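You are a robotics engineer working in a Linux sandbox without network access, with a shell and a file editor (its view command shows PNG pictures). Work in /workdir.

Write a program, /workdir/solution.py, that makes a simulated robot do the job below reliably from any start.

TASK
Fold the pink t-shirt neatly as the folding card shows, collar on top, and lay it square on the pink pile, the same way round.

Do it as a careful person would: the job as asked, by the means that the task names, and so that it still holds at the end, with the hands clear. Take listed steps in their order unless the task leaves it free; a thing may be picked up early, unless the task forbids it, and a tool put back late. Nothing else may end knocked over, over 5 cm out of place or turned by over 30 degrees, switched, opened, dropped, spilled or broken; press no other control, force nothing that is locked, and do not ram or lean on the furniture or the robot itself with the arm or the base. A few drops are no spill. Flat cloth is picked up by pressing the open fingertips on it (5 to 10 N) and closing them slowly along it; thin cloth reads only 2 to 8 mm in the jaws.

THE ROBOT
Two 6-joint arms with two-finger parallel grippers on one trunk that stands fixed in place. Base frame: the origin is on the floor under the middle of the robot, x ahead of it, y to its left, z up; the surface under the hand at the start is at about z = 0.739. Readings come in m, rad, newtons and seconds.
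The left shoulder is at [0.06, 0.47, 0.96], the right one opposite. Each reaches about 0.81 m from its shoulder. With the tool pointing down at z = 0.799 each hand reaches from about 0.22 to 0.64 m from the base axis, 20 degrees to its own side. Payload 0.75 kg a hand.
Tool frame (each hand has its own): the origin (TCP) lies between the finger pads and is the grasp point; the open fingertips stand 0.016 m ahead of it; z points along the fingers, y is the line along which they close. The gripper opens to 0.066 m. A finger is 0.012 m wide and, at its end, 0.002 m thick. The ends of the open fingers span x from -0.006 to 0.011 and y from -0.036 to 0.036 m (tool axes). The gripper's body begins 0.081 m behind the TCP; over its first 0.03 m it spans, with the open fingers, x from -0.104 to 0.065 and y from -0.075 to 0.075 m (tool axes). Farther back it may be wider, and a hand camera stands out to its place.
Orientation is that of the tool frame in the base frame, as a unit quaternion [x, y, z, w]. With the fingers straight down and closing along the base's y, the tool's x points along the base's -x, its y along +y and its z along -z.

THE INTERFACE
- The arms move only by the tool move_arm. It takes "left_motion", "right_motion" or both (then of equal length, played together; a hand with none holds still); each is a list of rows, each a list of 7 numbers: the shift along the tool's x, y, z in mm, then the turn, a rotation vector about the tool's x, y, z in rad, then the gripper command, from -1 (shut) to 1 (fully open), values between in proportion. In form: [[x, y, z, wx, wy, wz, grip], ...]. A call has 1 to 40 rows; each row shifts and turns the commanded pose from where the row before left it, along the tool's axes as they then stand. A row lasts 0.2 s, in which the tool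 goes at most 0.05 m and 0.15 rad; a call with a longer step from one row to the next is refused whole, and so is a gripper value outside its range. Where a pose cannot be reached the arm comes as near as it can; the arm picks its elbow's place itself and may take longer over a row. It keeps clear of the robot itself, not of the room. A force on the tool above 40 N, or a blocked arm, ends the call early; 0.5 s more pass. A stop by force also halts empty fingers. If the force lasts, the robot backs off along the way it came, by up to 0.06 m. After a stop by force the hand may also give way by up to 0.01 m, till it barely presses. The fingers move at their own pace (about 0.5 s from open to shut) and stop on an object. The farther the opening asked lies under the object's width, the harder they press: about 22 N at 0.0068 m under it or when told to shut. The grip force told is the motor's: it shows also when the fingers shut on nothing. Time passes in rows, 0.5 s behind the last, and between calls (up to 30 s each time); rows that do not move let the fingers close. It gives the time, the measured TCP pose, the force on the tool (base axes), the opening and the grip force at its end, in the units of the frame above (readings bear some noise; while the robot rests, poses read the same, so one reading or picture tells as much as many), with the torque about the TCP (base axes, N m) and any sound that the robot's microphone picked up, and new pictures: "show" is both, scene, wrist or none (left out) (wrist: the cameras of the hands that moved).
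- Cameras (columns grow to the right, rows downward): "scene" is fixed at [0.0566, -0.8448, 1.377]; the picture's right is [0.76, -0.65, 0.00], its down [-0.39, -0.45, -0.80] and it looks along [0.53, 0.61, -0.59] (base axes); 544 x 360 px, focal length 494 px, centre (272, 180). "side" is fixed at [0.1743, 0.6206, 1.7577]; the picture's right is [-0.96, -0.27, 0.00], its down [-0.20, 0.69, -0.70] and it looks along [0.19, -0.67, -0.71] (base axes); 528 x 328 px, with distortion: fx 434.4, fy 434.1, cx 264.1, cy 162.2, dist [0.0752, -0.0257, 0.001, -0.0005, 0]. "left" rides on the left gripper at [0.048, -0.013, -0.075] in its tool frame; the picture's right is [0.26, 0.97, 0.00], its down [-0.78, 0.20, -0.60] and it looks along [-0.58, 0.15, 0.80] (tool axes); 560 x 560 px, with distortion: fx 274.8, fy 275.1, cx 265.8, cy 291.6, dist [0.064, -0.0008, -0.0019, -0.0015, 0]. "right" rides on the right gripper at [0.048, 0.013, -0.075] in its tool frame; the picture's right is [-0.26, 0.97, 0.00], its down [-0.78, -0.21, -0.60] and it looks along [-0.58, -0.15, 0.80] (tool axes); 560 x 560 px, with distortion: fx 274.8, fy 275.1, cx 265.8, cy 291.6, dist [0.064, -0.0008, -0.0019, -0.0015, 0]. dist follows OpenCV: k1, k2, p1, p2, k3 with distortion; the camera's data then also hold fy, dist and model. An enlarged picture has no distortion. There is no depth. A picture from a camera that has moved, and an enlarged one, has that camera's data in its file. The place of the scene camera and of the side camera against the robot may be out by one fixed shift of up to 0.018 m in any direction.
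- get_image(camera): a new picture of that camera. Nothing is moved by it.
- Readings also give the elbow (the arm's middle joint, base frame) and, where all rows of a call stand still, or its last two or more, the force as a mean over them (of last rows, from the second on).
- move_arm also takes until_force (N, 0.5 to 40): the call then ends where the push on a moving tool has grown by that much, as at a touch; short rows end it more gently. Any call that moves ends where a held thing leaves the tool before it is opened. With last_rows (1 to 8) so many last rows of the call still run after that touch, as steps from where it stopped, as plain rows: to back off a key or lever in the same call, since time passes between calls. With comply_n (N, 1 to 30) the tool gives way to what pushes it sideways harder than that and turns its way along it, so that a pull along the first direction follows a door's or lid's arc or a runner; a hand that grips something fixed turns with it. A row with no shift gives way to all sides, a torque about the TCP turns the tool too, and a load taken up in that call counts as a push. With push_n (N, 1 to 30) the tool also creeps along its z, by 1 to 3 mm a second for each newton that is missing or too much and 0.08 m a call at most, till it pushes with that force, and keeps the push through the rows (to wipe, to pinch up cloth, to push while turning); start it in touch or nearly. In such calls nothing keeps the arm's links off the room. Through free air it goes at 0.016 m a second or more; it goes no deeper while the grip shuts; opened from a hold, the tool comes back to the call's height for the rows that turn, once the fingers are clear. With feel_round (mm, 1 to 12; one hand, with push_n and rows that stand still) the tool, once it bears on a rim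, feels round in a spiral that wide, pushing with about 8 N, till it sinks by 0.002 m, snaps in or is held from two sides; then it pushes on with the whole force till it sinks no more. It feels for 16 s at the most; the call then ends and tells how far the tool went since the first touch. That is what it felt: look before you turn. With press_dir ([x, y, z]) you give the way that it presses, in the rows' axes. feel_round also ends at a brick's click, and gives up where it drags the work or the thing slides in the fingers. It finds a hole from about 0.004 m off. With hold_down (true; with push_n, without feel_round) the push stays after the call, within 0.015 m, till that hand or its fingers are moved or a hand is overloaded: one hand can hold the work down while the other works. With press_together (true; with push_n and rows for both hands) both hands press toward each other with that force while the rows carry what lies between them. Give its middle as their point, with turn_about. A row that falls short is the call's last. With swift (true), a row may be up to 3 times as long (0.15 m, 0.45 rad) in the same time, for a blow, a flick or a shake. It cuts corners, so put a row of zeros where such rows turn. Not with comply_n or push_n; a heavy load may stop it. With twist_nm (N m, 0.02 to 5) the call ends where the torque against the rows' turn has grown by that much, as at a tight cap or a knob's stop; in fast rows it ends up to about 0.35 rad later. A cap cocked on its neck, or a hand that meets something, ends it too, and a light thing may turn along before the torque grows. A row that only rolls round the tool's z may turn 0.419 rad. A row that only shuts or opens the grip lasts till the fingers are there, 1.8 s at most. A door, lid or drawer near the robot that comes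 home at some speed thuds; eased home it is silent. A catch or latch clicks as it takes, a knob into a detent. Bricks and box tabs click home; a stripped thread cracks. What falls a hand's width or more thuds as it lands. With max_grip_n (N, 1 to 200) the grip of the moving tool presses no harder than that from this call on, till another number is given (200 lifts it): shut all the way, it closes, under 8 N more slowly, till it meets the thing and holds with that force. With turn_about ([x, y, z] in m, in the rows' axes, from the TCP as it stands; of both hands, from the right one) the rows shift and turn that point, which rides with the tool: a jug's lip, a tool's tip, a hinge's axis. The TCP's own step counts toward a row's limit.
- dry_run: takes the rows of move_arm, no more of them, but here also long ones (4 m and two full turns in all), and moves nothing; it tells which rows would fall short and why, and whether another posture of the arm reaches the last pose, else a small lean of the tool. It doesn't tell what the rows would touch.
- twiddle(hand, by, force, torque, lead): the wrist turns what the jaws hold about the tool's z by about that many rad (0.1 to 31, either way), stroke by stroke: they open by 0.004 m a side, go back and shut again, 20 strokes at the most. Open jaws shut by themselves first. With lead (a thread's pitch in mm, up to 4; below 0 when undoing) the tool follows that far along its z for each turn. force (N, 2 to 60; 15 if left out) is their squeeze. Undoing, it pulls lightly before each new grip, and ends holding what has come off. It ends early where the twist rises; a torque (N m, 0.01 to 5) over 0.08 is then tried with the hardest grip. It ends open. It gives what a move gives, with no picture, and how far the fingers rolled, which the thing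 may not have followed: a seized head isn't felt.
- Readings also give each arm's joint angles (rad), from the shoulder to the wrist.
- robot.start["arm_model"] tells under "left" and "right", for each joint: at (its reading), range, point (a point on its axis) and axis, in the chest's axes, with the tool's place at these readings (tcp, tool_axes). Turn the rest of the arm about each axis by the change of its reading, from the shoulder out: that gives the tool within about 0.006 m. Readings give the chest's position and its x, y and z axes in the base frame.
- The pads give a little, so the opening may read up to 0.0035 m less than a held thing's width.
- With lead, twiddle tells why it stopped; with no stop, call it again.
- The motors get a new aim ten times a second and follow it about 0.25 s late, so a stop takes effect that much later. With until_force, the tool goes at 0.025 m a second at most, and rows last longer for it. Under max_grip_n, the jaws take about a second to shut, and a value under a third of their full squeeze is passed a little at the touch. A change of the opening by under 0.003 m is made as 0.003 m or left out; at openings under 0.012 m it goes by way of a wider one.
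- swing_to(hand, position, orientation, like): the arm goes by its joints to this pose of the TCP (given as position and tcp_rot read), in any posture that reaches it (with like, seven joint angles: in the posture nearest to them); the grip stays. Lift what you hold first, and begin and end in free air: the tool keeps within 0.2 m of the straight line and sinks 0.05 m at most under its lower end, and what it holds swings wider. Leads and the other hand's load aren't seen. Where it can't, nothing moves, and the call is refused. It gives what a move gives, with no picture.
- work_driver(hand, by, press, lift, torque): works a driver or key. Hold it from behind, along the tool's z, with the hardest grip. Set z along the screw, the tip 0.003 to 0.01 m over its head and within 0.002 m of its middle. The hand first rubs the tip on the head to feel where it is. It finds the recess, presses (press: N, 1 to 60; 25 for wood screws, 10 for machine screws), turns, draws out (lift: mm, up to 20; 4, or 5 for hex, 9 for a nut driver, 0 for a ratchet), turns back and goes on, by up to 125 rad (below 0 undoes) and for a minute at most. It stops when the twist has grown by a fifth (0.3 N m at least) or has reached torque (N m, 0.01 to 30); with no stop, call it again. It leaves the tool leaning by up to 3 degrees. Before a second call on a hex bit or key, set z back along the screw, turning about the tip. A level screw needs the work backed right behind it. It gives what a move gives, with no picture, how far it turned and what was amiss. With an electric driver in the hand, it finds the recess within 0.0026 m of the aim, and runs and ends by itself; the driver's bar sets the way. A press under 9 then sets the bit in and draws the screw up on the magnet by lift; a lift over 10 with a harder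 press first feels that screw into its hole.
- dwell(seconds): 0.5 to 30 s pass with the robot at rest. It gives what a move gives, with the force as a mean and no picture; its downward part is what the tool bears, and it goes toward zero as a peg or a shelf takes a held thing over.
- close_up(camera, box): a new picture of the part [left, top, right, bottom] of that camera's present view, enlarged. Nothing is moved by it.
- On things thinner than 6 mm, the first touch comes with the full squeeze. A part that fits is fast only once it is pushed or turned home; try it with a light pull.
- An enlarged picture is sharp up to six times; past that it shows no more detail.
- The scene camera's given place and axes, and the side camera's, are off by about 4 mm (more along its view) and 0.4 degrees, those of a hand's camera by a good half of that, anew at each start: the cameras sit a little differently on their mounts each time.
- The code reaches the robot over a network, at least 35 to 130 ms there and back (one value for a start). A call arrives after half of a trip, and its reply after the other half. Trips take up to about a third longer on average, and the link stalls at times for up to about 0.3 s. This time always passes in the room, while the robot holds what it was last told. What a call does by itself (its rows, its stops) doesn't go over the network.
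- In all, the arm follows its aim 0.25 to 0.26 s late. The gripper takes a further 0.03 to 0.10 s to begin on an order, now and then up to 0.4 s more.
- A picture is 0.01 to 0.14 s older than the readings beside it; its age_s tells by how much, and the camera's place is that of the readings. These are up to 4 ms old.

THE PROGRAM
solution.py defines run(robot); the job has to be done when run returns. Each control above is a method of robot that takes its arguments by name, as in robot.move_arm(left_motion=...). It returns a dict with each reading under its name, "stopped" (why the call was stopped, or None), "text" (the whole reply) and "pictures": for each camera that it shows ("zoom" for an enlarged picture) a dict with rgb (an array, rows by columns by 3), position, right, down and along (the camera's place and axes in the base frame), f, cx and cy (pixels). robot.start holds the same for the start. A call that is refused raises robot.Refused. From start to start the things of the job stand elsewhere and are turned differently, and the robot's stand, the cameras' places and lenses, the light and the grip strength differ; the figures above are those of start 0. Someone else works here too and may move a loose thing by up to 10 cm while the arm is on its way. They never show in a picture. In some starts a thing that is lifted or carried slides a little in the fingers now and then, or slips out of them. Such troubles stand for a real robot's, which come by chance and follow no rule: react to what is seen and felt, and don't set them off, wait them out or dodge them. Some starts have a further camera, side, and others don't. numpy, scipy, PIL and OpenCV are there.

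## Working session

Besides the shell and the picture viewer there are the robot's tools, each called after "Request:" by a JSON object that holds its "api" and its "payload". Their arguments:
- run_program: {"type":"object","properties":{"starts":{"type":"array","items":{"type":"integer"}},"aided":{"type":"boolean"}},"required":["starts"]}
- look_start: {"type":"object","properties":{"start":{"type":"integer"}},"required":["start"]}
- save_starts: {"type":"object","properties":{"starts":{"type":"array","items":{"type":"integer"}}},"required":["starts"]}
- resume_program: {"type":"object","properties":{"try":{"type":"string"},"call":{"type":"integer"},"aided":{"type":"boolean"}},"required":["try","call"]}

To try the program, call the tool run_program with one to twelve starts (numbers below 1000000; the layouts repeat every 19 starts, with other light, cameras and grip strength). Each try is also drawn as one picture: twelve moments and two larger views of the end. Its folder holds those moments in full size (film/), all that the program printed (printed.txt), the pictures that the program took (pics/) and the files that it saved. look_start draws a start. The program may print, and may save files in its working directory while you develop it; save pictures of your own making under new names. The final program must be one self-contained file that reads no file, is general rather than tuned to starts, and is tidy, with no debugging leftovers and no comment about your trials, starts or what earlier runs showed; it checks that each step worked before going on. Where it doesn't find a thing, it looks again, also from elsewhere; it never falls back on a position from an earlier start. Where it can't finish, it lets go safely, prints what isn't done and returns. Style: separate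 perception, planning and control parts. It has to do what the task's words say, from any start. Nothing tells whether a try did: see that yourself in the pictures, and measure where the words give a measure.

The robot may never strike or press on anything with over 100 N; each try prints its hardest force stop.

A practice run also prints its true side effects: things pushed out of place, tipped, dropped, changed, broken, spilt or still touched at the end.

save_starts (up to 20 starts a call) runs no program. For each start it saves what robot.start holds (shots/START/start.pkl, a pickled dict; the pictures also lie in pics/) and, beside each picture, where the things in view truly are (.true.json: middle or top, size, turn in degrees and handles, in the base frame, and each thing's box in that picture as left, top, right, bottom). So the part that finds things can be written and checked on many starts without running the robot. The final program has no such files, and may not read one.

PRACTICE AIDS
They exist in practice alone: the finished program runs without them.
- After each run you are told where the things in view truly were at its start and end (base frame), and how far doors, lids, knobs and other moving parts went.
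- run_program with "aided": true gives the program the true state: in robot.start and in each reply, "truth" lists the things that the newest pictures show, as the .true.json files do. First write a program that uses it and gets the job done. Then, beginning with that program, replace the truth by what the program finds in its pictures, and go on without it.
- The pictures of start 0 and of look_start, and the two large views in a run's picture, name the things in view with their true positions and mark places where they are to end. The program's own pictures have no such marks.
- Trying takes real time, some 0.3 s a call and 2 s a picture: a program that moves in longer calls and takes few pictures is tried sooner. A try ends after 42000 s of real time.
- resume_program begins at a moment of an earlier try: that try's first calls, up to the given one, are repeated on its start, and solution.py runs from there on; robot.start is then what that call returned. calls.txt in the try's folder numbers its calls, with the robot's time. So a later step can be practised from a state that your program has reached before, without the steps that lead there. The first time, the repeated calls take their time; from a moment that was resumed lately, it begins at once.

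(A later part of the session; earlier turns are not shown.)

```bash
cd /workdir && cat dev/src/a_geometry.py dev/src/d_control.py
```

```text
"""Fold a t-shirt as the folding card shows and lay it square on its pile."""
import re
from collections import namedtuple
from contextlib import suppress
from functools import cached_property

import cv2
import numpy as np
from scipy import ndimage
from scipy.optimize import least_squares
from scipy.spatial.transform import Rotation

HANDS = ("left", "right")
SIDE = {"left": 1, "right": -1}
UP = np.array([0.0, 0.0, 1.0])
FINGERS_DOWN = np.diag([-1.0, 1.0, -1.0])
TIP = np.array([0.0025, 0.0, 0.016])  # middle of the fingertips in the tool frame
FULL_OPENING = 0.066
NOMINAL_TABLE = 0.74


class Trouble(Exception):
    """A step did not work."""


class Slip(Trouble):
    """The cloth has left a hand that was meant to hold it."""


# ----------------------------------------------------------------------------------------------
# Geometry
# ----------------------------------------------------------------------------------------------

Pose = namedtuple("Pose", "p R")


def unit(v):
    v = np.asarray(v, float)
    return v / np.linalg.norm(v)


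def turn(rotvec):
    return cv2.Rodrigues(np.asarray(rotvec, float))[0]


def rotvec(matrix):
    return Rotation.from_matrix(matrix).as_rotvec()


def heading(angle):
    return np.array([np.cos(angle), np.sin(angle), 0.0])


def bearing(v):
    return np.arctan2(v[1], v[0])


def wrap(angle):
    return (angle + np.pi) % (2 * np.pi) - np.pi


def tool_axes(yaw, lean=0.0, toward=0.0):
    """Fingers down, turned by yaw, then leaned so that they point toward a bearing."""
    return turn(np.cross(heading(toward), UP) * lean) @ turn(UP * yaw) @ FINGERS_DOWN


def between(a, b, t):
    return Pose(a.p + (b.p - a.p) * t, turn(rotvec(b.R @ a.R.T) * t) @ a.R)


def steps_between(a, b, shift, angle):
    """How many steps of at most this shift and angle lead from one pose to another."""
    return int(max(np.linalg.norm(b.p - a.p) / shift, np.linalg.norm(rotvec(b.R @ a.R.T)) / angle)) + 1


def through(poses, shift):
    """Steps from the first pose through all the others."""
    return [between(a, b, t) for a, b in zip(poses, poses[1:])
            for t in np.linspace(0, 1, steps_between(a, b, shift, 0.12) + 1)[1:]]


def shifted(pose, by):
    return Pose(pose.p + by, pose.R)


class Frame(namedtuple("Frame", "origin yaw")):
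    """A level frame on a garment: u runs toward its collar, v to the left."""

    def to_base(self, u, v, height=0.0):
        return self.origin + self.direction(u, v) + np.multiply.outer(height, UP)

    def direction(self, u, v):
        return (np.multiply.outer(u, heading(self.yaw))
                + np.multiply.outer(v, heading(self.yaw + np.pi / 2)))

    def to_local(self, points):
        return ((points - self.origin) @ turn(UP * self.yaw))[..., :2]

    def moved(self, u, v, angle=0.0):
        return Frame(self.to_base(u, v), self.yaw + angle)


def outline_distance(points, polygon):
    """Distance of each point outside a clockwise polygon, and the outward normal there."""
    side = np.roll(polygon, -1, axis=0) - polygon
    offset = points[:, None] - polygon
    along = np.clip((offset * side).sum(-1) / (side * side).sum(-1), 0, 1)
    gap = np.linalg.norm(offset - along[..., None] * side, axis=-1)
    rows, nearest = np.arange(len(points)), gap.argmin(1)
    normal = (side[:, ::-1] * [-1, 1] / np.linalg.norm(side, axis=1)[:, None])[nearest]
    angles = np.arctan2(offset[..., 1], offset[..., 0])
    inside = np.abs(wrap(np.roll(angles, -1, axis=1) - angles).sum(1)) > np.pi
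    return gap[rows, nearest] * np.where(inside, -1, 1), normal


def clipped(polygon, normal, limit):
    """The part of a polygon that reaches no farther than a limit along a normal."""
    beyond, corners = polygon @ normal - limit, []
    for a, b, at_a, at_b in zip(polygon, np.roll(polygon, -1, axis=0), beyond, np.roll(beyond, -1)):
        if at_a < 0:
            corners.append(a)
        if (at_a < 0) != (at_b < 0):
            corners.append(a + (b - a) * at_a / (at_a - at_b))
    return np.array(corners)


class ArmModel:
    """An arm as its motors read it, and the errors that set the true hand apart from that.

    errors: joint offsets (6), sag of four joints under weight (4), shift of the base (3),
    shift and turn of the hand camera on its mount (6).
    """

    ERROR_SPREAD = np.r_[0.02, 0.015, 0.02, 0.06, 0.04, 0.06, 0.008, 0.012, 0.03, 0.02,
                         [0.004] * 3, [0.002] * 3, [0.005] * 3]
    REACH = 0.585  # from the shoulder to the wrist, with the elbow still a little bent
    HAND = 0.216  # from the wrist to the fingertips
    STAND = 0.255  # the gripper's body has to stay this far ahead to clear the robot's stand

    def __init__(self, start, hand):
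        model, chest = start["arm_model"][hand], np.array(start["chest position"])
        self.used = [i for i, axis in enumerate(model["axis"]) if np.linalg.norm(axis) > 0.5]
        self.home = np.array(model["at"])[self.used]
        self.limits = np.array(model["range"])[self.used]
        self.points = np.array(model["point"])[self.used] + chest
        self.axes = [unit(model["axis"][i]) for i in self.used]
        self.tool = Pose(model["tcp"] + chest, turn(rotvec(np.array(model["tool_axes"]).T)))
        self.shoulder = self.points[1]
        self.errors = np.zeros(len(self.ERROR_SPREAD))

    def forward(self, q):
        """The TCP's pose at these joint angles, and its Jacobian."""
        R, t, points, axes = np.eye(3), np.zeros(3), [], []
        for point, axis, angle in zip(self.points, self.axes, q - self.home):
            points.append(R @ point + t)
            axes.append(R @ axis)
            joint = turn(axis * angle)
            R, t = R @ joint, t + R @ (point - joint @ point)
        pose = Pose(R @ self.tool.p + t, R @ self.tool.R)
        return pose, np.vstack([np.cross(axes, pose.p - np.array(points)).T, np.transpose(axes)])

    def true_forward(self, q):
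        """The TCP's true pose, its Jacobian, and how the errors move the hand camera about it."""
        levers = self.forward(q)[1][2, 1:5]
        offsets = self.errors[:6] + np.r_[0, self.errors[6:10] * levers, 0]
        pose, jacobian = self.forward(q + offsets)
        by_errors = np.hstack([jacobian, jacobian[:, 1:5] * levers, np.eye(6, 3),
                               np.kron(np.eye(2), pose.R)])
        return shifted(pose, self.errors[10:13]), jacobian, by_errors

    def corrected(self, q, read):
        """Where a pose that rides on the hand truly is, given where it is read."""
        nominal, true = self.forward(q)[0], self.true_forward(q)[0]
        R = true.R @ nominal.R.T
        return Pose(true.p + R @ (read.p - nominal.p), R @ read.R)

    def corrected_camera(self, q, read):
        tool = self.forward(q)[0]
        R = turn(tool.R @ self.errors[16:])
        place = tool.p + tool.R @ self.errors[13:16] + R @ (read.p - tool.p)
        return self.corrected(q, Pose(place, R @ read.R))

    def stretch(self, tip):
        """How far the wrist is beyond the arm's reach with the fingertips at a pose."""
        return np.linalg.norm(tip.p - self.HAND * tip.R[:, 2] - self.shoulder) - self.REACH

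    def crowding(self, tip):
        """How far the gripper's body is too near the stand."""
        return self.STAND - (tip.p - 0.14 * tip.R[:, 2])[0]

    def strain(self, tip):
        return max(self.stretch(tip), self.crowding(tip), 0.0)

    def leaned(self, tip):
        """A fingertip pose, leaned about the closing line as far as it takes to reach it."""
        return min((Pose(tip.p, tip.R @ turn([0, lean, 0]))
                    for lean in sorted(np.linspace(-0.8, 0.8, 81), key=abs)), key=self.strain)

    def within_reach(self, tip):
        """A fingertip pose, leaned as far as it takes to clear the stand and to reach it."""
        for _ in range(3):
            tip = Pose(tip.p, turn([0, np.clip(self.crowding(tip) / 0.14, 0, 0.3), 0]) @ tip.R)
            if self.stretch(tip) > 0:
                way, fingers = tip.p - self.shoulder, tip.R[:, 2]
                far = np.linalg.norm(way)
                allowed = (far ** 2 + self.HAND ** 2 - self.REACH ** 2) / (2 * far * self.HAND)
                lean = np.arccos(fingers @ way / far) - np.arccos(min(allowed, 0.97))
                tip = Pose(tip.p, turn(unit(np.cross(fingers, way)) * lean) @ tip.R)
        return tip

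    def solve(self, tip, q):
        """Joint angles near q that truly bring the fingertips to a pose; its place comes first."""
        low, high = self.limits.T + [[0.015], [-0.015]]
        weight = np.array([1, 1, 1, 0.03, 0.03, 0.03])
        for _ in range(40):
            tool, jacobian, _ = self.true_forward(q)
            miss = np.r_[tip.p - tool.p - tool.R @ TIP, rotvec(tip.R @ tool.R.T)] * weight
            jacobian[:3] += np.cross(jacobian[3:].T, tool.R @ TIP).T
            jacobian *= weight[:, None]
            for _ in range(2):
                step = jacobian.T @ np.linalg.solve(jacobian @ jacobian.T + 1e-5 * np.eye(6), miss)
                jacobian[:, ((q <= low) & (step < 0)) | ((q >= high) & (step > 0))] = 0
            if np.abs(step).max() < 1e-4:
                break
            q = np.clip(q + step * min(1, 0.15 / np.abs(step).max()), low, high)
        return q
# ----------------------------------------------------------------------------------------------
# Control
# ----------------------------------------------------------------------------------------------

class Hand:
    """Turns true fingertip poses into commands for one arm, leading its joints by their friction."""

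    FRICTION_LEAD = np.array([0.002, 0.009, 0.009, 0.004, 0.002, 0.005])

    def __init__(self, name, start):
        self.name, self.model = name, ArmModel(start, name)
        self.update(start)
        self.opening = self.read_opening
        self.restart()

    def update(self, reply):
        self.q = np.array(reply[f"{self.name}_joint angles"])[self.model.used]
        self.read = Pose(np.array(reply[f"{self.name}_position"]),
                         Rotation.from_quat(reply[f"{self.name}_tcp_rot"]).as_matrix())
        self.force = np.array(reply[f"{self.name}_contact_force"])
        self.read_opening = reply[f"{self.name}_opening"]

    def restart(self):
        """Take up from where the hand is."""
        self.command, self.aim, self.aim_q = self.read, self.tip, self.q
        self.lead, self.trim = np.zeros(6), np.zeros(3)

    @property
    def tip(self):
        tool = self.model.corrected(self.q, self.read)
        return shifted(tool, tool.R @ TIP)

    @property
    def holds(self):
        return self.opening == 0 and self.read_opening > 0.0004

    def command_for(self, aim):
        """The next pose to command; the tool leans outward where the arm is too short."""
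        self.trim = self.trim * np.exp(-np.linalg.norm(aim.p - self.aim.p) / 0.08)
        q = self.model.solve(self.model.within_reach(shifted(aim, self.trim)), self.aim_q)
        self.lead = np.clip(self.lead + (q - self.aim_q) / 0.004, -1, 1)
        self.aim, self.aim_q = aim, q
        return self.model.forward(q + self.lead * self.FRICTION_LEAD)[0]

    def row(self, command, opening):
        row = [*(self.command.R.T @ (command.p - self.command.p) * 1000),
               *rotvec(self.command.R.T @ command.R),
               np.clip(2 * opening / FULL_OPENING - 1, -1, 1)]
        self.command, self.opening = command, opening
        return [float(value) for value in row]


class Rig:
    """Both arms and the cameras."""

    def __init__(self, robot):
        self.robot = robot
        self.hands = {name: Hand(name, robot.start) for name in HANDS}
        self.models = {name: hand.model for name, hand in self.hands.items()}
        self.calibration = Calibration(self.models)

    def views(self, reply):
        return [self.calibration.place(View(name, picture, self.hands[name].q if name in HANDS else None))
                for name, picture in (reply.get("pictures") or {}).items()]

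    def look(self, *cameras):
        return [view for camera in cameras for view in self.views(self.robot.get_image(camera=camera))]

    def follow(self, paths, openings=None):
        """Play equally long lists of fingertip poses, while the jaws go evenly to new openings."""
        hands, openings = [self.hands[name] for name in paths], openings or {}
        holding = [hand for hand in hands if hand.holds and not openings.get(hand.name)]
        count = len(paths[hands[0].name])
        grips = [np.linspace(hand.opening, openings.get(hand.name, hand.opening), count + 1)[1:]
                 for hand in hands]
        done = 0
        while done < count:
            rows, reached = [], []
            for i in range(done, count):
                before = np.array([hand.aim_q for hand in hands])
                legs = [(hand.command, hand.command_for(paths[hand.name][i])) for hand in hands]
                joint_turn = np.abs([hand.aim_q for hand in hands] - before).max()
                parts = max(int(joint_turn / 0.3) + 1, *(steps_between(*leg, 0.048, 0.145) for leg in legs))
                for part in range(1, parts + 1):
                    rows.append([hand.row(between(*leg, part / parts), grip[i])
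                                 for hand, leg, grip in zip(hands, legs, grips)])
                    reached.append(i)
            stopped_in = self._play(hands, rows)
            if not all(hand.holds for hand in holding):
                raise Slip("the cloth slipped out of the fingers")
            done = count if stopped_in is None else max(reached[stopped_in], done + 1)

    def _play(self, hands, rows):
        """Send rows; returns the row in which a change of the grip ended them, or None."""
        for first in range(0, len(rows), 40):
            reply = self.robot.move_arm(**{f"{hand.name}_motion": list(motion) for hand, motion
                                           in zip(hands, zip(*rows[first:first + 40]))})
            stop = reply["stopped"]
            for hand in self.hands.values():
                hand.update(reply)
            for hand in hands:
                if stop or f"{hand.name} hand out of reach" in reply["text"]:
                    hand.restart()
            if stop and "left the tool" not in stop:
                raise Trouble(f"the arm was stopped ({stop})")
            if stop:
                row = re.search(r"row (\d+)", stop)
                return min(first + (int(row[1]) if row else 40), len(rows)) - 1
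        return None

    def glide(self, goals, openings=None, step=0.035, rows=1):
        """Go straight to a pose with each of the hands named."""
        starts = {name: self.hands[name].aim for name in goals}
        rows = max(rows, *(steps_between(starts[name], goals[name], step, 0.12) for name in goals))
        self.follow({name: [between(starts[name], goal, (i + 1) / rows) for i in range(rows)]
                     for name, goal in goals.items()}, openings)

    def shift(self, shifts, openings=None, step=0.035, rows=1):
        self.glide({name: shifted(self.hands[name].aim, by) for name, by in shifts.items()},
                   openings, step, rows)

    def stay(self, names, openings=None, rows=1):
        self.shift(dict.fromkeys(names, 0.0), openings, rows=rows)

    def settle(self, names, tolerance=0.002, axes=(1, 1, 1)):
        """Trim the commands until the fingertips are where they are aimed."""
        for _ in range(2):
            misses = {name: (self.hands[name].aim.p - self.hands[name].tip.p) * axes for name in names}
            off = [name for name in names if np.linalg.norm(misses[name]) > tolerance]
            if not off:
                return
            for name in off:
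                self.hands[name].trim += np.clip(0.8 * misses[name], -0.015, 0.015)
            self.stay(off)

    def press(self, names, force):
        """Sink from just over a surface until the fingertips bear on it with about this force."""
        for _ in range(8):
            shifts = {}
            for name in names:
                hand = self.hands[name]
                missing = force - hand.force[2]
                if missing > 1.5:
                    reach = np.linalg.norm((hand.aim.p - hand.model.shoulder)[:2])
                    shifts[name] = -UP * np.clip(missing * 0.002 * reach ** 2, 0.001, 0.004)
            if not shifts:
                return
            self.shift(shifts)
```

```bash
cd /workdir && cat dev/src/b_perception.py; cat dev/hooks.py dev/devlog.py
```

```text
# ----------------------------------------------------------------------------------------------
# Perception
# ----------------------------------------------------------------------------------------------

def mirrored(half):
    """An outline in metres from its left half in millimetres."""
    half = np.array(half) / 1000
    return np.vstack([half, half[::-1] * [1, -1]])


# Outlines as (toward the collar, to the left): spread, from the hem; folded, from the middle.
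PATTERN = mirrored([(0, 150.5), (231, 151), (217, 187), (297, 236), (306, 230), (334, 183),
                    (358, 136), (385, 68), (399, 50), (390, 33), (385, 12)])
PACKET = mirrored([(-103, 83), (70, 85), (97, 48), (89, 30), (86, 10)])
PILE = clipped(PACKET, (-1, 0), 0.091)
NECK = 0.385  # from the hem to the back of the neck
FOLD = 0.085  # from the middle line to a side fold
MIDDLE = 0.30  # from the hem to the middle of the folded shirt
STAR = -0.034  # from that middle to the star on the chest
CLOTH = 0.003  # height of the spread shirt's outline over the table
LAYER = 0.021  # height of a folded shirt


class View:
    """A picture with its camera. q holds the joint angles if the camera rides on a hand."""

    def __init__(self, camera, picture, q=None):
        self.camera, self.q, self.rgb = camera, q, np.asarray(picture["rgb"], np.uint8)
        axes = np.column_stack([picture["right"], picture["down"], picture["along"]])
        self.pose = self.read = Pose(np.array(picture["position"], float), turn(rotvec(axes)))
        self.matrix = np.array([[picture["f"], 0, picture["cx"] - 0.5],
                                [0, picture.get("fy", picture["f"]), picture["cy"] - 0.5],
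                                [0, 0, 1]])
        self.dist = np.array(picture.get("dist", np.zeros(5)), float)

    def project(self, points):
        x, y, z = np.moveaxis((points - self.pose.p) @ self.pose.R, -1, 0)
        x, y = x / np.maximum(z, 1e-3), y / np.maximum(z, 1e-3)
        k1, k2, p1, p2, k3 = self.dist
        r2 = x * x + y * y
        gain = 1 + r2 * (k1 + r2 * (k2 + r2 * k3))
        bent = np.stack([x * gain + 2 * p1 * x * y + p2 * (r2 + 2 * x * x),
                         y * gain + p1 * (r2 + 2 * y * y) + 2 * p2 * x * y], -1)
        pixels = bent * np.diag(self.matrix)[:2] + self.matrix[:2, 2]
        return np.where(((z > 0.01) & (r2 < 2.5))[..., None], pixels, -1000.0)

    def rays(self, pixels):
        """Directions in the camera's axes, one unit long along its view."""
        if len(pixels) == 0:
            return np.zeros((0, 3))
        flat = cv2.undistortPoints(np.asarray(pixels, float)[:, None], self.matrix, self.dist)
        return np.column_stack([flat[:, 0], np.ones(len(flat))])

    def on_plane(self, rays, z):
        """Where rays meet a level plane, and how far along the view that is."""
        rays = rays @ self.pose.R.T
        depth = (z - self.pose.p[2]) / np.minimum(rays[:, 2], -0.05)
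        return self.pose.p + depth[:, None] * rays, depth

    def sample(self, image, points):
        """An image of this view read at a grid of points; zero outside the picture."""
        pixels = self.project(points).astype(np.float32)
        return cv2.remap(image, pixels[..., 0], pixels[..., 1], cv2.INTER_LINEAR)

    @cached_property
    def smooth(self):
        return cv2.GaussianBlur(self.rgb.astype(np.float32), (0, 0), 1.0)

    @cached_property
    def pink(self):
        red, green, blue = np.moveaxis(self.smooth, -1, 0)
        tint = ((red + blue) / 2 - green) / (red + green + blue + 40)
        return ndimage.binary_opening((tint > 0.065) & (red > green + 25), iterations=1)

    @cached_property
    def dark(self):
        """The robot's own black parts, without the thin shadows along the cloth's edges."""
        level = np.median(self.smooth[self.pink, 0]) if self.pink.any() else 150
        brightness = np.where(self.pink, 1, self.smooth.max(-1) / level)
        return ndimage.binary_opening(brightness < 0.55, iterations=4) | (brightness < 0.35)

    @cached_property
    def cloth(self):
        """Pink cloth with the prints on it."""
        return ndimage.binary_fill_holes(self.pink) & ~self.dark

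    @cached_property
    def evidence(self):
        """1 on cloth, -1 where there is none, 0 where the robot hides the view."""
        hidden = ndimage.binary_dilation(self.dark, iterations=3)
        return (np.where(self.cloth, 1, -1) * ~hidden).astype(np.float32)

    @cached_property
    def edge_rays(self):
        """Rays through the line where cloth meets the background."""
        outlines = cv2.findContours(self.cloth.astype(np.uint8), cv2.RETR_EXTERNAL,
                                    cv2.CHAIN_APPROX_NONE)[0]
        outlines = [outline[::3, 0] for outline in outlines if len(outline) > 80]
        if not outlines:
            return np.zeros((0, 3))
        pixels = np.vstack(outlines)
        hidden = ndimage.binary_dilation(self.dark, iterations=6, border_value=1)
        pixels = pixels[~hidden[pixels[:, 1], pixels[:, 0]]]
        slope = np.gradient(cv2.GaussianBlur(self.cloth.astype(np.float32), (0, 0), 2))
        normal = -np.column_stack([s[pixels[:, 1], pixels[:, 0]] for s in slope[::-1]])
        normal /= np.linalg.norm(normal, axis=1)[:, None] + 1e-9
        steps = np.arange(-4, 4.1, 0.5)
        across = pixels[:, None] + steps[:, None] * normal[:, None]
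        redness = ndimage.map_coordinates(self.smooth[..., 0] - self.smooth[..., 1],
                                          [across[..., 1], across[..., 0]], order=1)
        fall = np.minimum(np.diff(redness, axis=1), 0) ** 2
        offset = fall @ (steps[1:] - 0.25) / (fall.sum(1) + 1e-9)
        return self.rays((pixels + offset[:, None] * normal)[redness[:, -1] < 0.6 * redness[:, 0]])


class Chart:
    """A grid of places on a level plane; rows run along the frame's u, columns along its v."""

    def __init__(self, frame, u_range, v_range, cell):
        self.frame, self.cell = frame, cell
        self.u, self.v = np.arange(*u_range, cell), np.arange(*v_range, cell)

    def points(self, height=0.0):
        return self.frame.to_base(*np.meshgrid(self.u, self.v, indexing="ij"), height)

    def cloth(self, views, height=0.0):
        """How far the views agree on cloth (1) or on none (-1) at each place."""
        votes = np.array([view.sample(view.evidence, self.points(height)) for view in views])
        return votes.sum(0) / (np.abs(votes).sum(0) + 0.2)


def table_chart(z):
    return Chart(Frame(UP * z, 0.0), (0.0, 0.95), (-0.85, 0.7), 0.005)


def match_outline(chart, cloth, polygon, yaws):
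    """The frame in which a polygon covers the cloth best, and how well (1 is perfect)."""
    middle = (polygon.min(0) + polygon.max(0)) / 2
    radius = int(np.linalg.norm(polygon - middle, axis=1).max() / chart.cell) + 8
    best = (-np.inf, None)
    for yaw in yaws:
        corners = (polygon - middle) @ turn(UP * yaw)[:2, :2].T / chart.cell + radius
        inside = cv2.fillPoly(np.zeros((2 * radius + 1,) * 2, np.float32),
                              [np.round(corners[:, ::-1]).astype(np.int32)], 1)
        rim = cv2.dilate(inside, cv2.getStructuringElement(cv2.MORPH_ELLIPSE, (13, 13))) - inside
        score = cv2.filter2D(cloth, -1, (inside / inside.sum() - rim / rim.sum()) / 2,
                             borderType=cv2.BORDER_CONSTANT)
        row, column = np.unravel_index(score.argmax(), score.shape)
        if score[row, column] > best[0]:
            found = chart.frame.moved(chart.u[row], chart.v[column], yaw).moved(*-middle)
            best = (score[row, column], found)
    return best[::-1]


def find_flat_shirt(views, table):
    """The frame of the spread shirt, with its origin in the middle of the hem, or None."""
    chart = table_chart(table)
    frame, score = match_outline(chart, chart.cloth(views), PATTERN,
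                                 np.radians(np.arange(-180, 180, 4)))
    return frame if score > 0.35 else None


class Calibration:
    """Finds the errors of the arms and cameras from views of the spread shirt."""

    FIXED_SPREAD = np.array([0.012] * 3 + [0.008] * 3)
    PLAY = np.array([0.001] * 3 + [0.003] * 3)
    SHIRT_SPREAD = np.array([0.1, 0.1, 0.02, 0.5])

    def __init__(self, models):
        self.models = models
        self.fixed = {"scene": np.zeros(6), "side": np.zeros(6)}

    def place(self, view):
        """Give a view its camera's true pose."""
        if view.camera in self.models:
            view.pose = self.models[view.camera].corrected_camera(view.q, view.read)
        else:
            error = self.fixed[view.camera]
            view.pose = Pose(view.read.p + error[:3], turn(error[3:]) @ view.read.R)
        return view

    def fit(self, views, shirt):
        """Adjust all errors together; returns the shirt's frame and the share of edges that fit."""
        unknowns = {name: (model.errors, model.ERROR_SPREAD) for name, model in self.models.items()}
        unknowns.update({name: (error, self.FIXED_SPREAD) for name, error in self.fixed.items()})
        unknowns.update({view: (np.zeros(6), self.PLAY) for view in views})
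        unknowns["shirt"] = (np.zeros(4), self.SHIRT_SPREAD)
        ends = np.cumsum([len(value) for value, _ in unknowns.values()])
        index = {key: np.arange(end - len(unknowns[key][0]), end) for key, end in zip(unknowns, ends)}
        prior = np.concatenate([spread for _, spread in unknowns.values()]) ** -2.0
        move = unknowns["shirt"][0]
        for scale in np.r_[np.geomspace(0.03, 0.001, 16), [0.001] * 3]:
            frame = Frame(shirt.origin + move[:3], shirt.yaw + move[3])
            normal = np.diag(prior)
            slope = prior * np.concatenate([value for value, _ in unknowns.values()])
            misses = []
            for view in views:
                miss, noise, jacobian = self._linearise(view, unknowns[view][0], frame)
                weight = (1 + (miss / (2 * scale)) ** 2) ** -2 / (noise ** 2 + 4 * scale ** 2)
                used = np.concatenate([index[view.camera], index[view], index["shirt"]])
                normal[np.ix_(used, used)] += jacobian.T @ (jacobian * weight[:, None])
                slope[used] += jacobian.T @ (miss * weight)
                misses.append(np.abs(miss))
            step = np.linalg.solve(normal, -slope)
            for key, (value, _) in unknowns.items():
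                value += step[index[key]]
        for view in views:
            self.place(view)
        misses = np.concatenate(misses)
        return frame, (misses < 0.003).sum() / max((misses < 0.02).sum(), 500)

    def _linearise(self, view, play, frame):
        """How far a view's edges miss the pattern, and how each unknown changes that."""
        self.place(view)
        pivot, by_errors = view.pose.p, np.eye(6)
        if view.camera in self.models:
            (pivot, _), _, by_errors = self.models[view.camera].true_forward(view.q)
        R = turn(play[3:])
        view.pose = Pose(pivot + play[:3] + R @ (view.pose.p - pivot), R @ view.pose.R)
        points, depth = view.on_plane(view.edge_rays, frame.origin[2] + CLOTH)
        miss, outward = outline_distance(frame.to_local(points), PATTERN)
        outward, sight = frame.direction(*outward.T), points - view.pose.p
        outward[:, 2] = -(outward * sight).sum(1) / np.minimum(sight[:, 2], -0.01)
        by_camera = np.hstack([outward, np.cross(points - pivot, outward)])
        by_shirt = -np.column_stack([outward, np.cross(points - frame.origin, outward)[:, 2]])
        noise = 3 * depth / view.matrix[0, 0] * np.linalg.norm(outward, axis=1)
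        return miss, noise, np.hstack([by_camera @ by_errors, by_camera, by_shirt])


def fit_outline(views, frame, polygon, height, reach=0.02, keep=None):
    """Slide a polygon onto the edges seen; returns its frame and the share of edges that fit."""
    points, trust = [], []
    for view in views:
        points.append(view.on_plane(view.edge_rays, frame.origin[2] + height)[0])
        sight = points[-1] - view.pose.p
        trust.append((sight[:, 2] / np.linalg.norm(sight, axis=1)) ** 2)
    points, trust = np.vstack(points), np.concatenate(trust)
    if keep:
        kept = keep(*frame.to_local(points).T)
        points, trust = points[kept], trust[kept]
    if len(points) < 20:
        return frame, 0.0
    pivot = np.median(frame.to_local(points), axis=0)
    frame, polygon = frame.moved(*pivot), polygon - pivot
    for scale in np.geomspace(reach, 0.002, 12):
        local = frame.to_local(points)
        miss, outward = outline_distance(local, polygon)
        weight = trust * (1 + (miss / (2 * scale)) ** 2) ** -2
        jacobian = np.column_stack([outward, local[:, 0] * outward[:, 1] - local[:, 1] * outward[:, 0]])
        normal = jacobian.T @ (jacobian * weight[:, None]) + np.diag([1, 1, 0.02])
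        frame = frame.moved(*np.linalg.solve(normal, jacobian.T @ (miss * weight)))
    return frame.moved(*-pivot), (np.abs(miss) < 0.005).sum() / max((np.abs(miss) < 0.03).sum(), 40)


def refind(views, frame, polygon, height):
    """A garment's frame and fit near where it was, or else wherever it now lies best."""
    chart = Chart(frame, (-0.25, 0.55), (-0.4, 0.4), 0.004)
    moved, _ = match_outline(chart, chart.cloth(views, height), polygon, np.radians(np.arange(-30, 31, 3)))
    near, far = (fit_outline(views, guess, polygon, height) for guess in (frame, moved))
    plausible = np.linalg.norm(far[0].origin - frame.origin) < 0.13
    return far if plausible and far[1] > near[1] + 0.1 else near


def misfit(views, frame, polygon, height, ignore=None):
    """How far the cloth sticks out of an outline, and how far it falls short of it."""
    chart = Chart(frame, *np.column_stack([polygon.min(0) - 0.08, polygon.max(0) + 0.08]), 0.002)
    points, cloth = chart.points(height), chart.cloth(views, height)
    beyond = outline_distance(frame.to_local(points).reshape(-1, 2), polygon)[0].reshape(cloth.shape)
    if ignore is not None:
        cloth[(np.abs(ignore.to_local(points)) < [0.125, 0.125]).all(-1)] = 0
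    patches = ndimage.label(ndimage.binary_opening(cloth > 0.5, iterations=2))[0]
    own = np.isin(patches, patches[(beyond < -0.02) & (patches > 0)])
    bare = ndimage.binary_opening(cloth < -0.5, iterations=4)
    bare = ndimage.binary_propagation(bare & (beyond > 0), mask=bare)
    if not own.any():
        return np.inf, np.inf
    return beyond[own].max(), -beyond[bare].min(initial=0.0)


def find_star(view, frame, height):
    """The frame of the star on a folded shirt, along the point nearest to a guess, or None."""
    chart = Chart(frame, (-0.11, 0.11), (-0.11, 0.11), 0.001)
    prints = view.sample((view.cloth & ~view.pink).astype(np.float32), chart.points(height)) > 0.5
    depth, patches = ndimage.distance_transform_edt(prints) * chart.cell, ndimage.label(prints)[0]
    if depth.max() < 0.009:
        return None
    rows, columns = np.nonzero(patches == patches.flat[depth.argmax()])
    spots = chart.u[rows] + 1j * chart.v[columns]
    middle = spots.mean()
    return frame.moved(middle.real, middle.imag, np.angle(((spots - middle) ** 5).sum()) / 5)


def spot_piles(views, shirt):
    """The likeliest places of a pile beside the spread shirt, best first."""
    chart = table_chart(shirt.origin[2])
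    cloth = chart.cloth(views, 1.5 * LAYER)
    beyond = outline_distance(shirt.to_local(chart.points()).reshape(-1, 2), PATTERN)[0]
    cloth[beyond.reshape(cloth.shape) < 0.03] = 0
    for _ in range(2):
        place, score = match_outline(chart, cloth, PILE, np.radians(np.arange(-45, 45, 5)))
        if score < 0.4:
            return
        yield place
        cloth[np.linalg.norm(place.to_local(chart.points()), axis=-1) < 0.1] = -1


def read_pile(view, guess):
    """The frame of a pile's top, seen from above a guess at its foot, or None."""
    chart = Chart(guess, (-0.22, 0.22), (-0.22, 0.22), 0.004)
    cloth = chart.cloth([view], 1.5 * LAYER)
    foot, _ = match_outline(chart, cloth, PILE, np.radians(np.arange(-90, 90, 4)))
    star = find_star(view, foot, 1.5 * LAYER)
    if star is None:
        return None
    collar = bearing(foot.origin - star.origin) - guess.yaw
    foot, _ = match_outline(chart, cloth, PILE, collar + np.radians(np.arange(-30, 31, 2)))
    fits = []
    for height in LAYER * np.arange(1, 6):  # the higher the pile, the larger it looks
        top, share = fit_outline([view], Frame(foot.origin + UP * height, foot.yaw), PILE, -LAYER / 2, 0.01)
        edges = top.to_local(view.on_plane(view.edge_rays, top.origin[2] - LAYER / 2)[0])
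        fits.append((np.minimum(np.abs(outline_distance(edges, PILE)[0]), 0.01).sum(), share, top))
    _, share, top = min(fits, key=lambda fit: fit[0])
    return top if share > 0.5 else None


def room_behind(view, pile, table):
    """How far ahead the table is clear on a pile's inner side: to the card, known by its print."""
    grey = view.smooth.mean(-1)
    paper = cv2.morphologyEx(grey, cv2.MORPH_CLOSE, np.ones((9, 9)))
    solid = view.cloth | ndimage.binary_opening(view.dark, iterations=4)
    ink = (grey < 0.75 * paper) & ~ndimage.binary_dilation(solid, np.ones((3, 3)), iterations=14)
    ahead, aside, _ = (view.on_plane(view.rays(np.argwhere(ink)[:, ::-1]), table)[0] - pile.origin).T
    ahead = np.sort(ahead[(ahead > 0.12) & (np.abs(aside + 0.1 * np.sign(pile.origin[1])) < 0.2)])
    return pile.origin[0] + (ahead[30] - 0.035 if len(ahead) > 30 else 0.14)
_J=[]; _stage=['A',0]
def tag():
    _stage[1]+=1; return f'{_stage[0]}{_stage[1]}'
def hook(owner,name,before=None,after=None):
    f=getattr(owner,name) if owner else globals()[name]
    def g(*a,**k):
        if before: before(*a,**k)
        try: r=f(*a,**k)
        except Trouble as e: say('TROUBLE',name,e); raise
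        if after: after(r,*a,**k)
        return r
    setattr(owner,name,g) if owner else globals().__setitem__(name,g)
def stage(n): _stage[:]=[n,0]; say('==',n)
def _init(r,job,robot):
    _J.append(job); robot.rig=job.rig
def _surveyed(r,job):
    job.rig.robot.cams={c:job.rig.calibration.place(View(c,p)) for c,p in job.rig.robot.start['pictures'].items() if c not in HANDS}
    say('calib',fs(job.shirt),job.table,tlocal(job.rig,job.shirt))
def save_state(job):
    r=job.rig; pk=lambda f:None if f is None else tuple(f)
    last=dict(r.robot.last_move,pictures={})
    pickle.dump(dict(start=dict(r.robot.start),last=last,errors={h:m.errors for h,m in r.models.items()},fixed=r.calibration.fixed,
        hands={h:dict(command=tuple(H.command),aim=tuple(H.aim),aim_q=H.aim_q,lead=H.lead,trim=H.trim,opening=H.opening) for h,H in r.hands.items()},
        job={k:(('F',tuple(v)) if isinstance(v,Frame) else ('V',v)) for k,v in vars(job).items() if k not in ('rig','hands','models')}),open(f'state_{r.robot.n}.pkl','wb'))
def _refound(r,views,frame,poly,h):
    job=_J[0]; f,share=r; t=tag(); small=poly[:,0].min()<-0.05
    if small: top(t,views,f,poly,h,(-.16,.16),(-.16,.16),0.0007); f=f.moved(-MIDDLE,0)
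    else: top(t,views,f,poly)
    say(t,'n',job.rig.robot.n,fs(frame),fs(r[0]),f'{share:.2f}',np.round(np.array(misfit(views,r[0],poly,h,job.pile))*1000),tlocal(job.rig,f),edges(views,f,(0.21,0.29,0.36) if small else (0.02,0.1,0.2,0.3,0.36)))
    save_state(job)
def _star(r,view,frame,h):
    job=_J[0]
    if _stage[0]!='E': return
    t=tag(); top(t,[view],frame,PILE,0.008,(-.16,.16),(-.16,.16),0.0007); snap_at(job.rig,t+'s','scene',frame.origin,0.12); T=tshirt(job.rig)
    if r: say(t,'star',np.round(frame.to_local(r.moved(-STAR,0).origin)*1000),round(np.degrees(r.yaw-frame.yaw),1),np.round(np.array(misfit([view],frame,PACKET,0.008))*1000))
    P=truth(job.rig.robot.last).get('folded pink t-shirt')
    if T and P:
        f=Frame(np.r_[P['centre'][:2],P['foot_top_z'][1]],np.radians(P['yaw']+90)); say(t,'true',np.round(f.to_local(np.array(T['corners']))*1000).astype(int).tolist(),tlocal(job.rig,f))
def _release(job,ways,*a):
    c=np.mean([job.hands[h].aim.p for h in ways],axis=0); snap_at(job.rig,_stage[0]+'rel','scene',c,0.17)
    say('release',fs(job.shirt),tlocal(job.rig,job.shirt))
    _stage[:]=[_stage[0]+'x',0]
hook(Job,'__init__',after=_init); hook(Job,'survey',after=_surveyed); hook(None,'refind',after=_refound); hook(None,'find_star',after=_star)
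hook(Job,'fold_side',lambda job,near:stage(near[0].upper())); hook(Job,'fold_hem',lambda job:stage('H')); hook(Job,'lay_on_pile',lambda job:stage('P')); hook(Job,'inspect',lambda job:stage('E'))
hook(Job,'release',_release); hook(Job,'put_back',lambda job,p:say('PUTBACK'))
hook(Job,'take',after=lambda seen,job,P:say('took',{h:(np.round(job.shirt.to_local(seen[h].to_base(*P[h].edge))*1000-P[h].edge*1000).tolist(),job.hands[h].read_opening) for h in P}))
hook(Job,'look_at_pile',after=lambda r,job,g:say('pile',r,job.pile and (fs(job.pile),round(job.pile.origin[2]-job.table,3),round(job.farthest,3))))
hook(Job,'slide',lambda job,spots,goal,*a:say('slide',fs(job.shirt),fs(goal)))
def _inspected(job):
    rig,pile=job.rig,job.pile
    rig.glide({'left':aimed(np.array([0.33,max(pile.origin[1]+0.42,-0.05),job.table+0.13]),-1.3,pile.origin+[0,0.1,0])},step=0.045)
    v=rig.look('left')[0]; c=v.project(pile.origin); r=0.11*v.matrix[0,0]/np.linalg.norm(pile.origin-v.pose.p)
    snap(rig,'El','left',np.clip([c[0]-1.3*r,c[1]-r,c[0]+1.3*r,c[1]+r],0,560))
hook(Job,'inspect',_inspected)
_run=run
def run(robot): _run(Log(robot))

import os, pickle, time, re
np.set_printoptions(precision=4, suppress=True, linewidth=200)
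_dev=open('dev.txt','w')
def say(*a): print(*a,file=_dev,flush=True)
class Log:
    def __init__(s,robot):
        s.r=robot; s.start=robot.start; s.Refused=robot.Refused; s.n=0; s.rig=None
        s.f=open('log.pkl','wb'); s.dump('start',{},robot.start)
    def dump(s,name,kw,r):
        r=dict(r); r['pictures']={c:{k:v for k,v in p.items() if k!='rgb'} for c,p in (r.get('pictures') or {}).items()}
        pickle.dump((name,kw,r),s.f); s.f.flush()
    def __getattr__(s,name):
        def call(**kw):
            t=time.time(); r=getattr(s.r,name)(**kw); s.n+=1; s.last=r
            s.dump(name,kw,r)
            msg=f"[{s.n}] {name[:4]} {time.time()-t:.0f}s t={r.get('clock')} {kw.get('camera','')}"
            if name=='move_arm':
                s.last_move=r
                for h in HANDS:
                    if h+'_motion' in kw and s.rig:
                        H=s.rig.hands[h]; H.update(r)
                        msg+=f"| {h[0]} {np.round(H.tip.p*1000).astype(int)} e{np.round((H.tip.p-H.aim.p)*1000,1)} F{np.round(H.force).astype(int)} o{r[h+'_opening']*1000:.1f} "
                bad=[l for l in r['text'].split('\n') if 'out of reach' in l]
                if r.get('stopped') or bad: msg+=f" STOP {r['stopped']} {bad}"
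            say(msg)
            return r
        return call
def truth(r):
    return {t['name']:t for t in sorted(r.get('truth') or [],key=lambda t:t['centre'][2])}
START=int(re.findall(r'start(\d+)',os.getcwd())[0])
def snap(rig,tag,cam,box=None):
    r=rig.robot.close_up(camera=cam,box=[int(x) for x in box]) if box is not None else rig.robot.get_image(camera=cam)
    im=np.asarray(list(r['pictures'].values())[0]['rgb'],np.uint8)
    if cam in HANDS: im=im[::-1,::-1]
    cv2.imwrite(f's_{tag}.png',im[...,::-1])
def snap_at(rig,tag,cam,p,size):
    if cam not in rig.robot.cams: return
    v=rig.robot.cams[cam]; c=v.project(np.array(p)); r=size*v.matrix[0,0]/np.linalg.norm(p-v.pose.p); H,W=v.rgb.shape[:2]
    box=[max(0,c[0]-1.3*r),max(0,c[1]-r),min(W,c[0]+1.3*r),min(H,c[1]+r)]
    if box[2]-box[0]>20 and box[3]-box[1]>20: snap(rig,tag,cam,box)
TIPBOX=[130,60,410,340]
def top(tag,views,frame,polygon=None,h=0.005,U=(-0.05,0.45),V=(-0.27,0.27),cell=0.001):
    ch=Chart(frame,U,V,cell); P=ch.points(h); acc=np.zeros(P.shape,np.float32); best=np.zeros(P.shape[:2])
    for v in views:
        ok=v.sample((~ndimage.binary_dilation(ndimage.binary_opening(v.dark,iterations=3),iterations=8,border_value=1)).astype(np.float32),P)
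        d=P-v.pose.p; w=(ok>.99)*np.abs(d[...,2])/np.linalg.norm(d,axis=-1)**3
        m=w>best; acc[m]=v.sample(v.rgb,P)[m]; best=np.maximum(best,w)
    im=np.ascontiguousarray(acc.astype(np.uint8))
    if polygon is not None:
        for q in (polygon-[U[0],V[0]])/cell: cv2.circle(im,(int(q[1]),int(q[0])),2,(0,160,0),-1)
    cv2.imwrite(f's_{tag}.png',im[::-1,::-1,::-1])
def fs(f): return f"({f.origin[0]*1000:.0f},{f.origin[1]*1000:.0f},{np.degrees(f.yaw):.1f})"
def tshirt(rig):
    return truth(rig.robot.last).get('pink t-shirt')
def tlocal(rig,f):
    t=tshirt(rig)
    return None if not t else (np.round(f.to_local(np.array(t['own_corners']+[t['neck']]))*1000).astype(int).tolist(), round((t['top_z']-f.origin[2])*1000))
_vf=open('views.pkl','wb'); _views=Rig.views
def _logged_views(self,reply):
    vs=_views(self,reply)
    for v in vs:
        v.n=self.robot.n; pickle.dump((v.n,v.camera,tuple(v.pose),v.q,{k:x for k,x in reply['pictures'][v.camera].items() if k!='rgb'}),_vf); _vf.flush()
    return vs
Rig.views=_logged_views
def edges(views,f,us,h=0.006):
    ch=Chart(f,(-0.05,0.45),(-0.27,0.27),0.001); c=ch.cloth(views,h)>0; out=[]
    for u in us:
        i=np.flatnonzero(c[int((u+0.05)*1000)]); out.append(f'{i[0]-270}:{i[-1]-270}' if len(i) else '-')
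    for v in (-0.07,0,0.07):
        i=np.flatnonzero(c[:,int((v+0.27)*1000)]); out.append(f'u{i[0]-50}:{i[-1]-50}' if len(i) else '-')
    return ' '.join(out)
```

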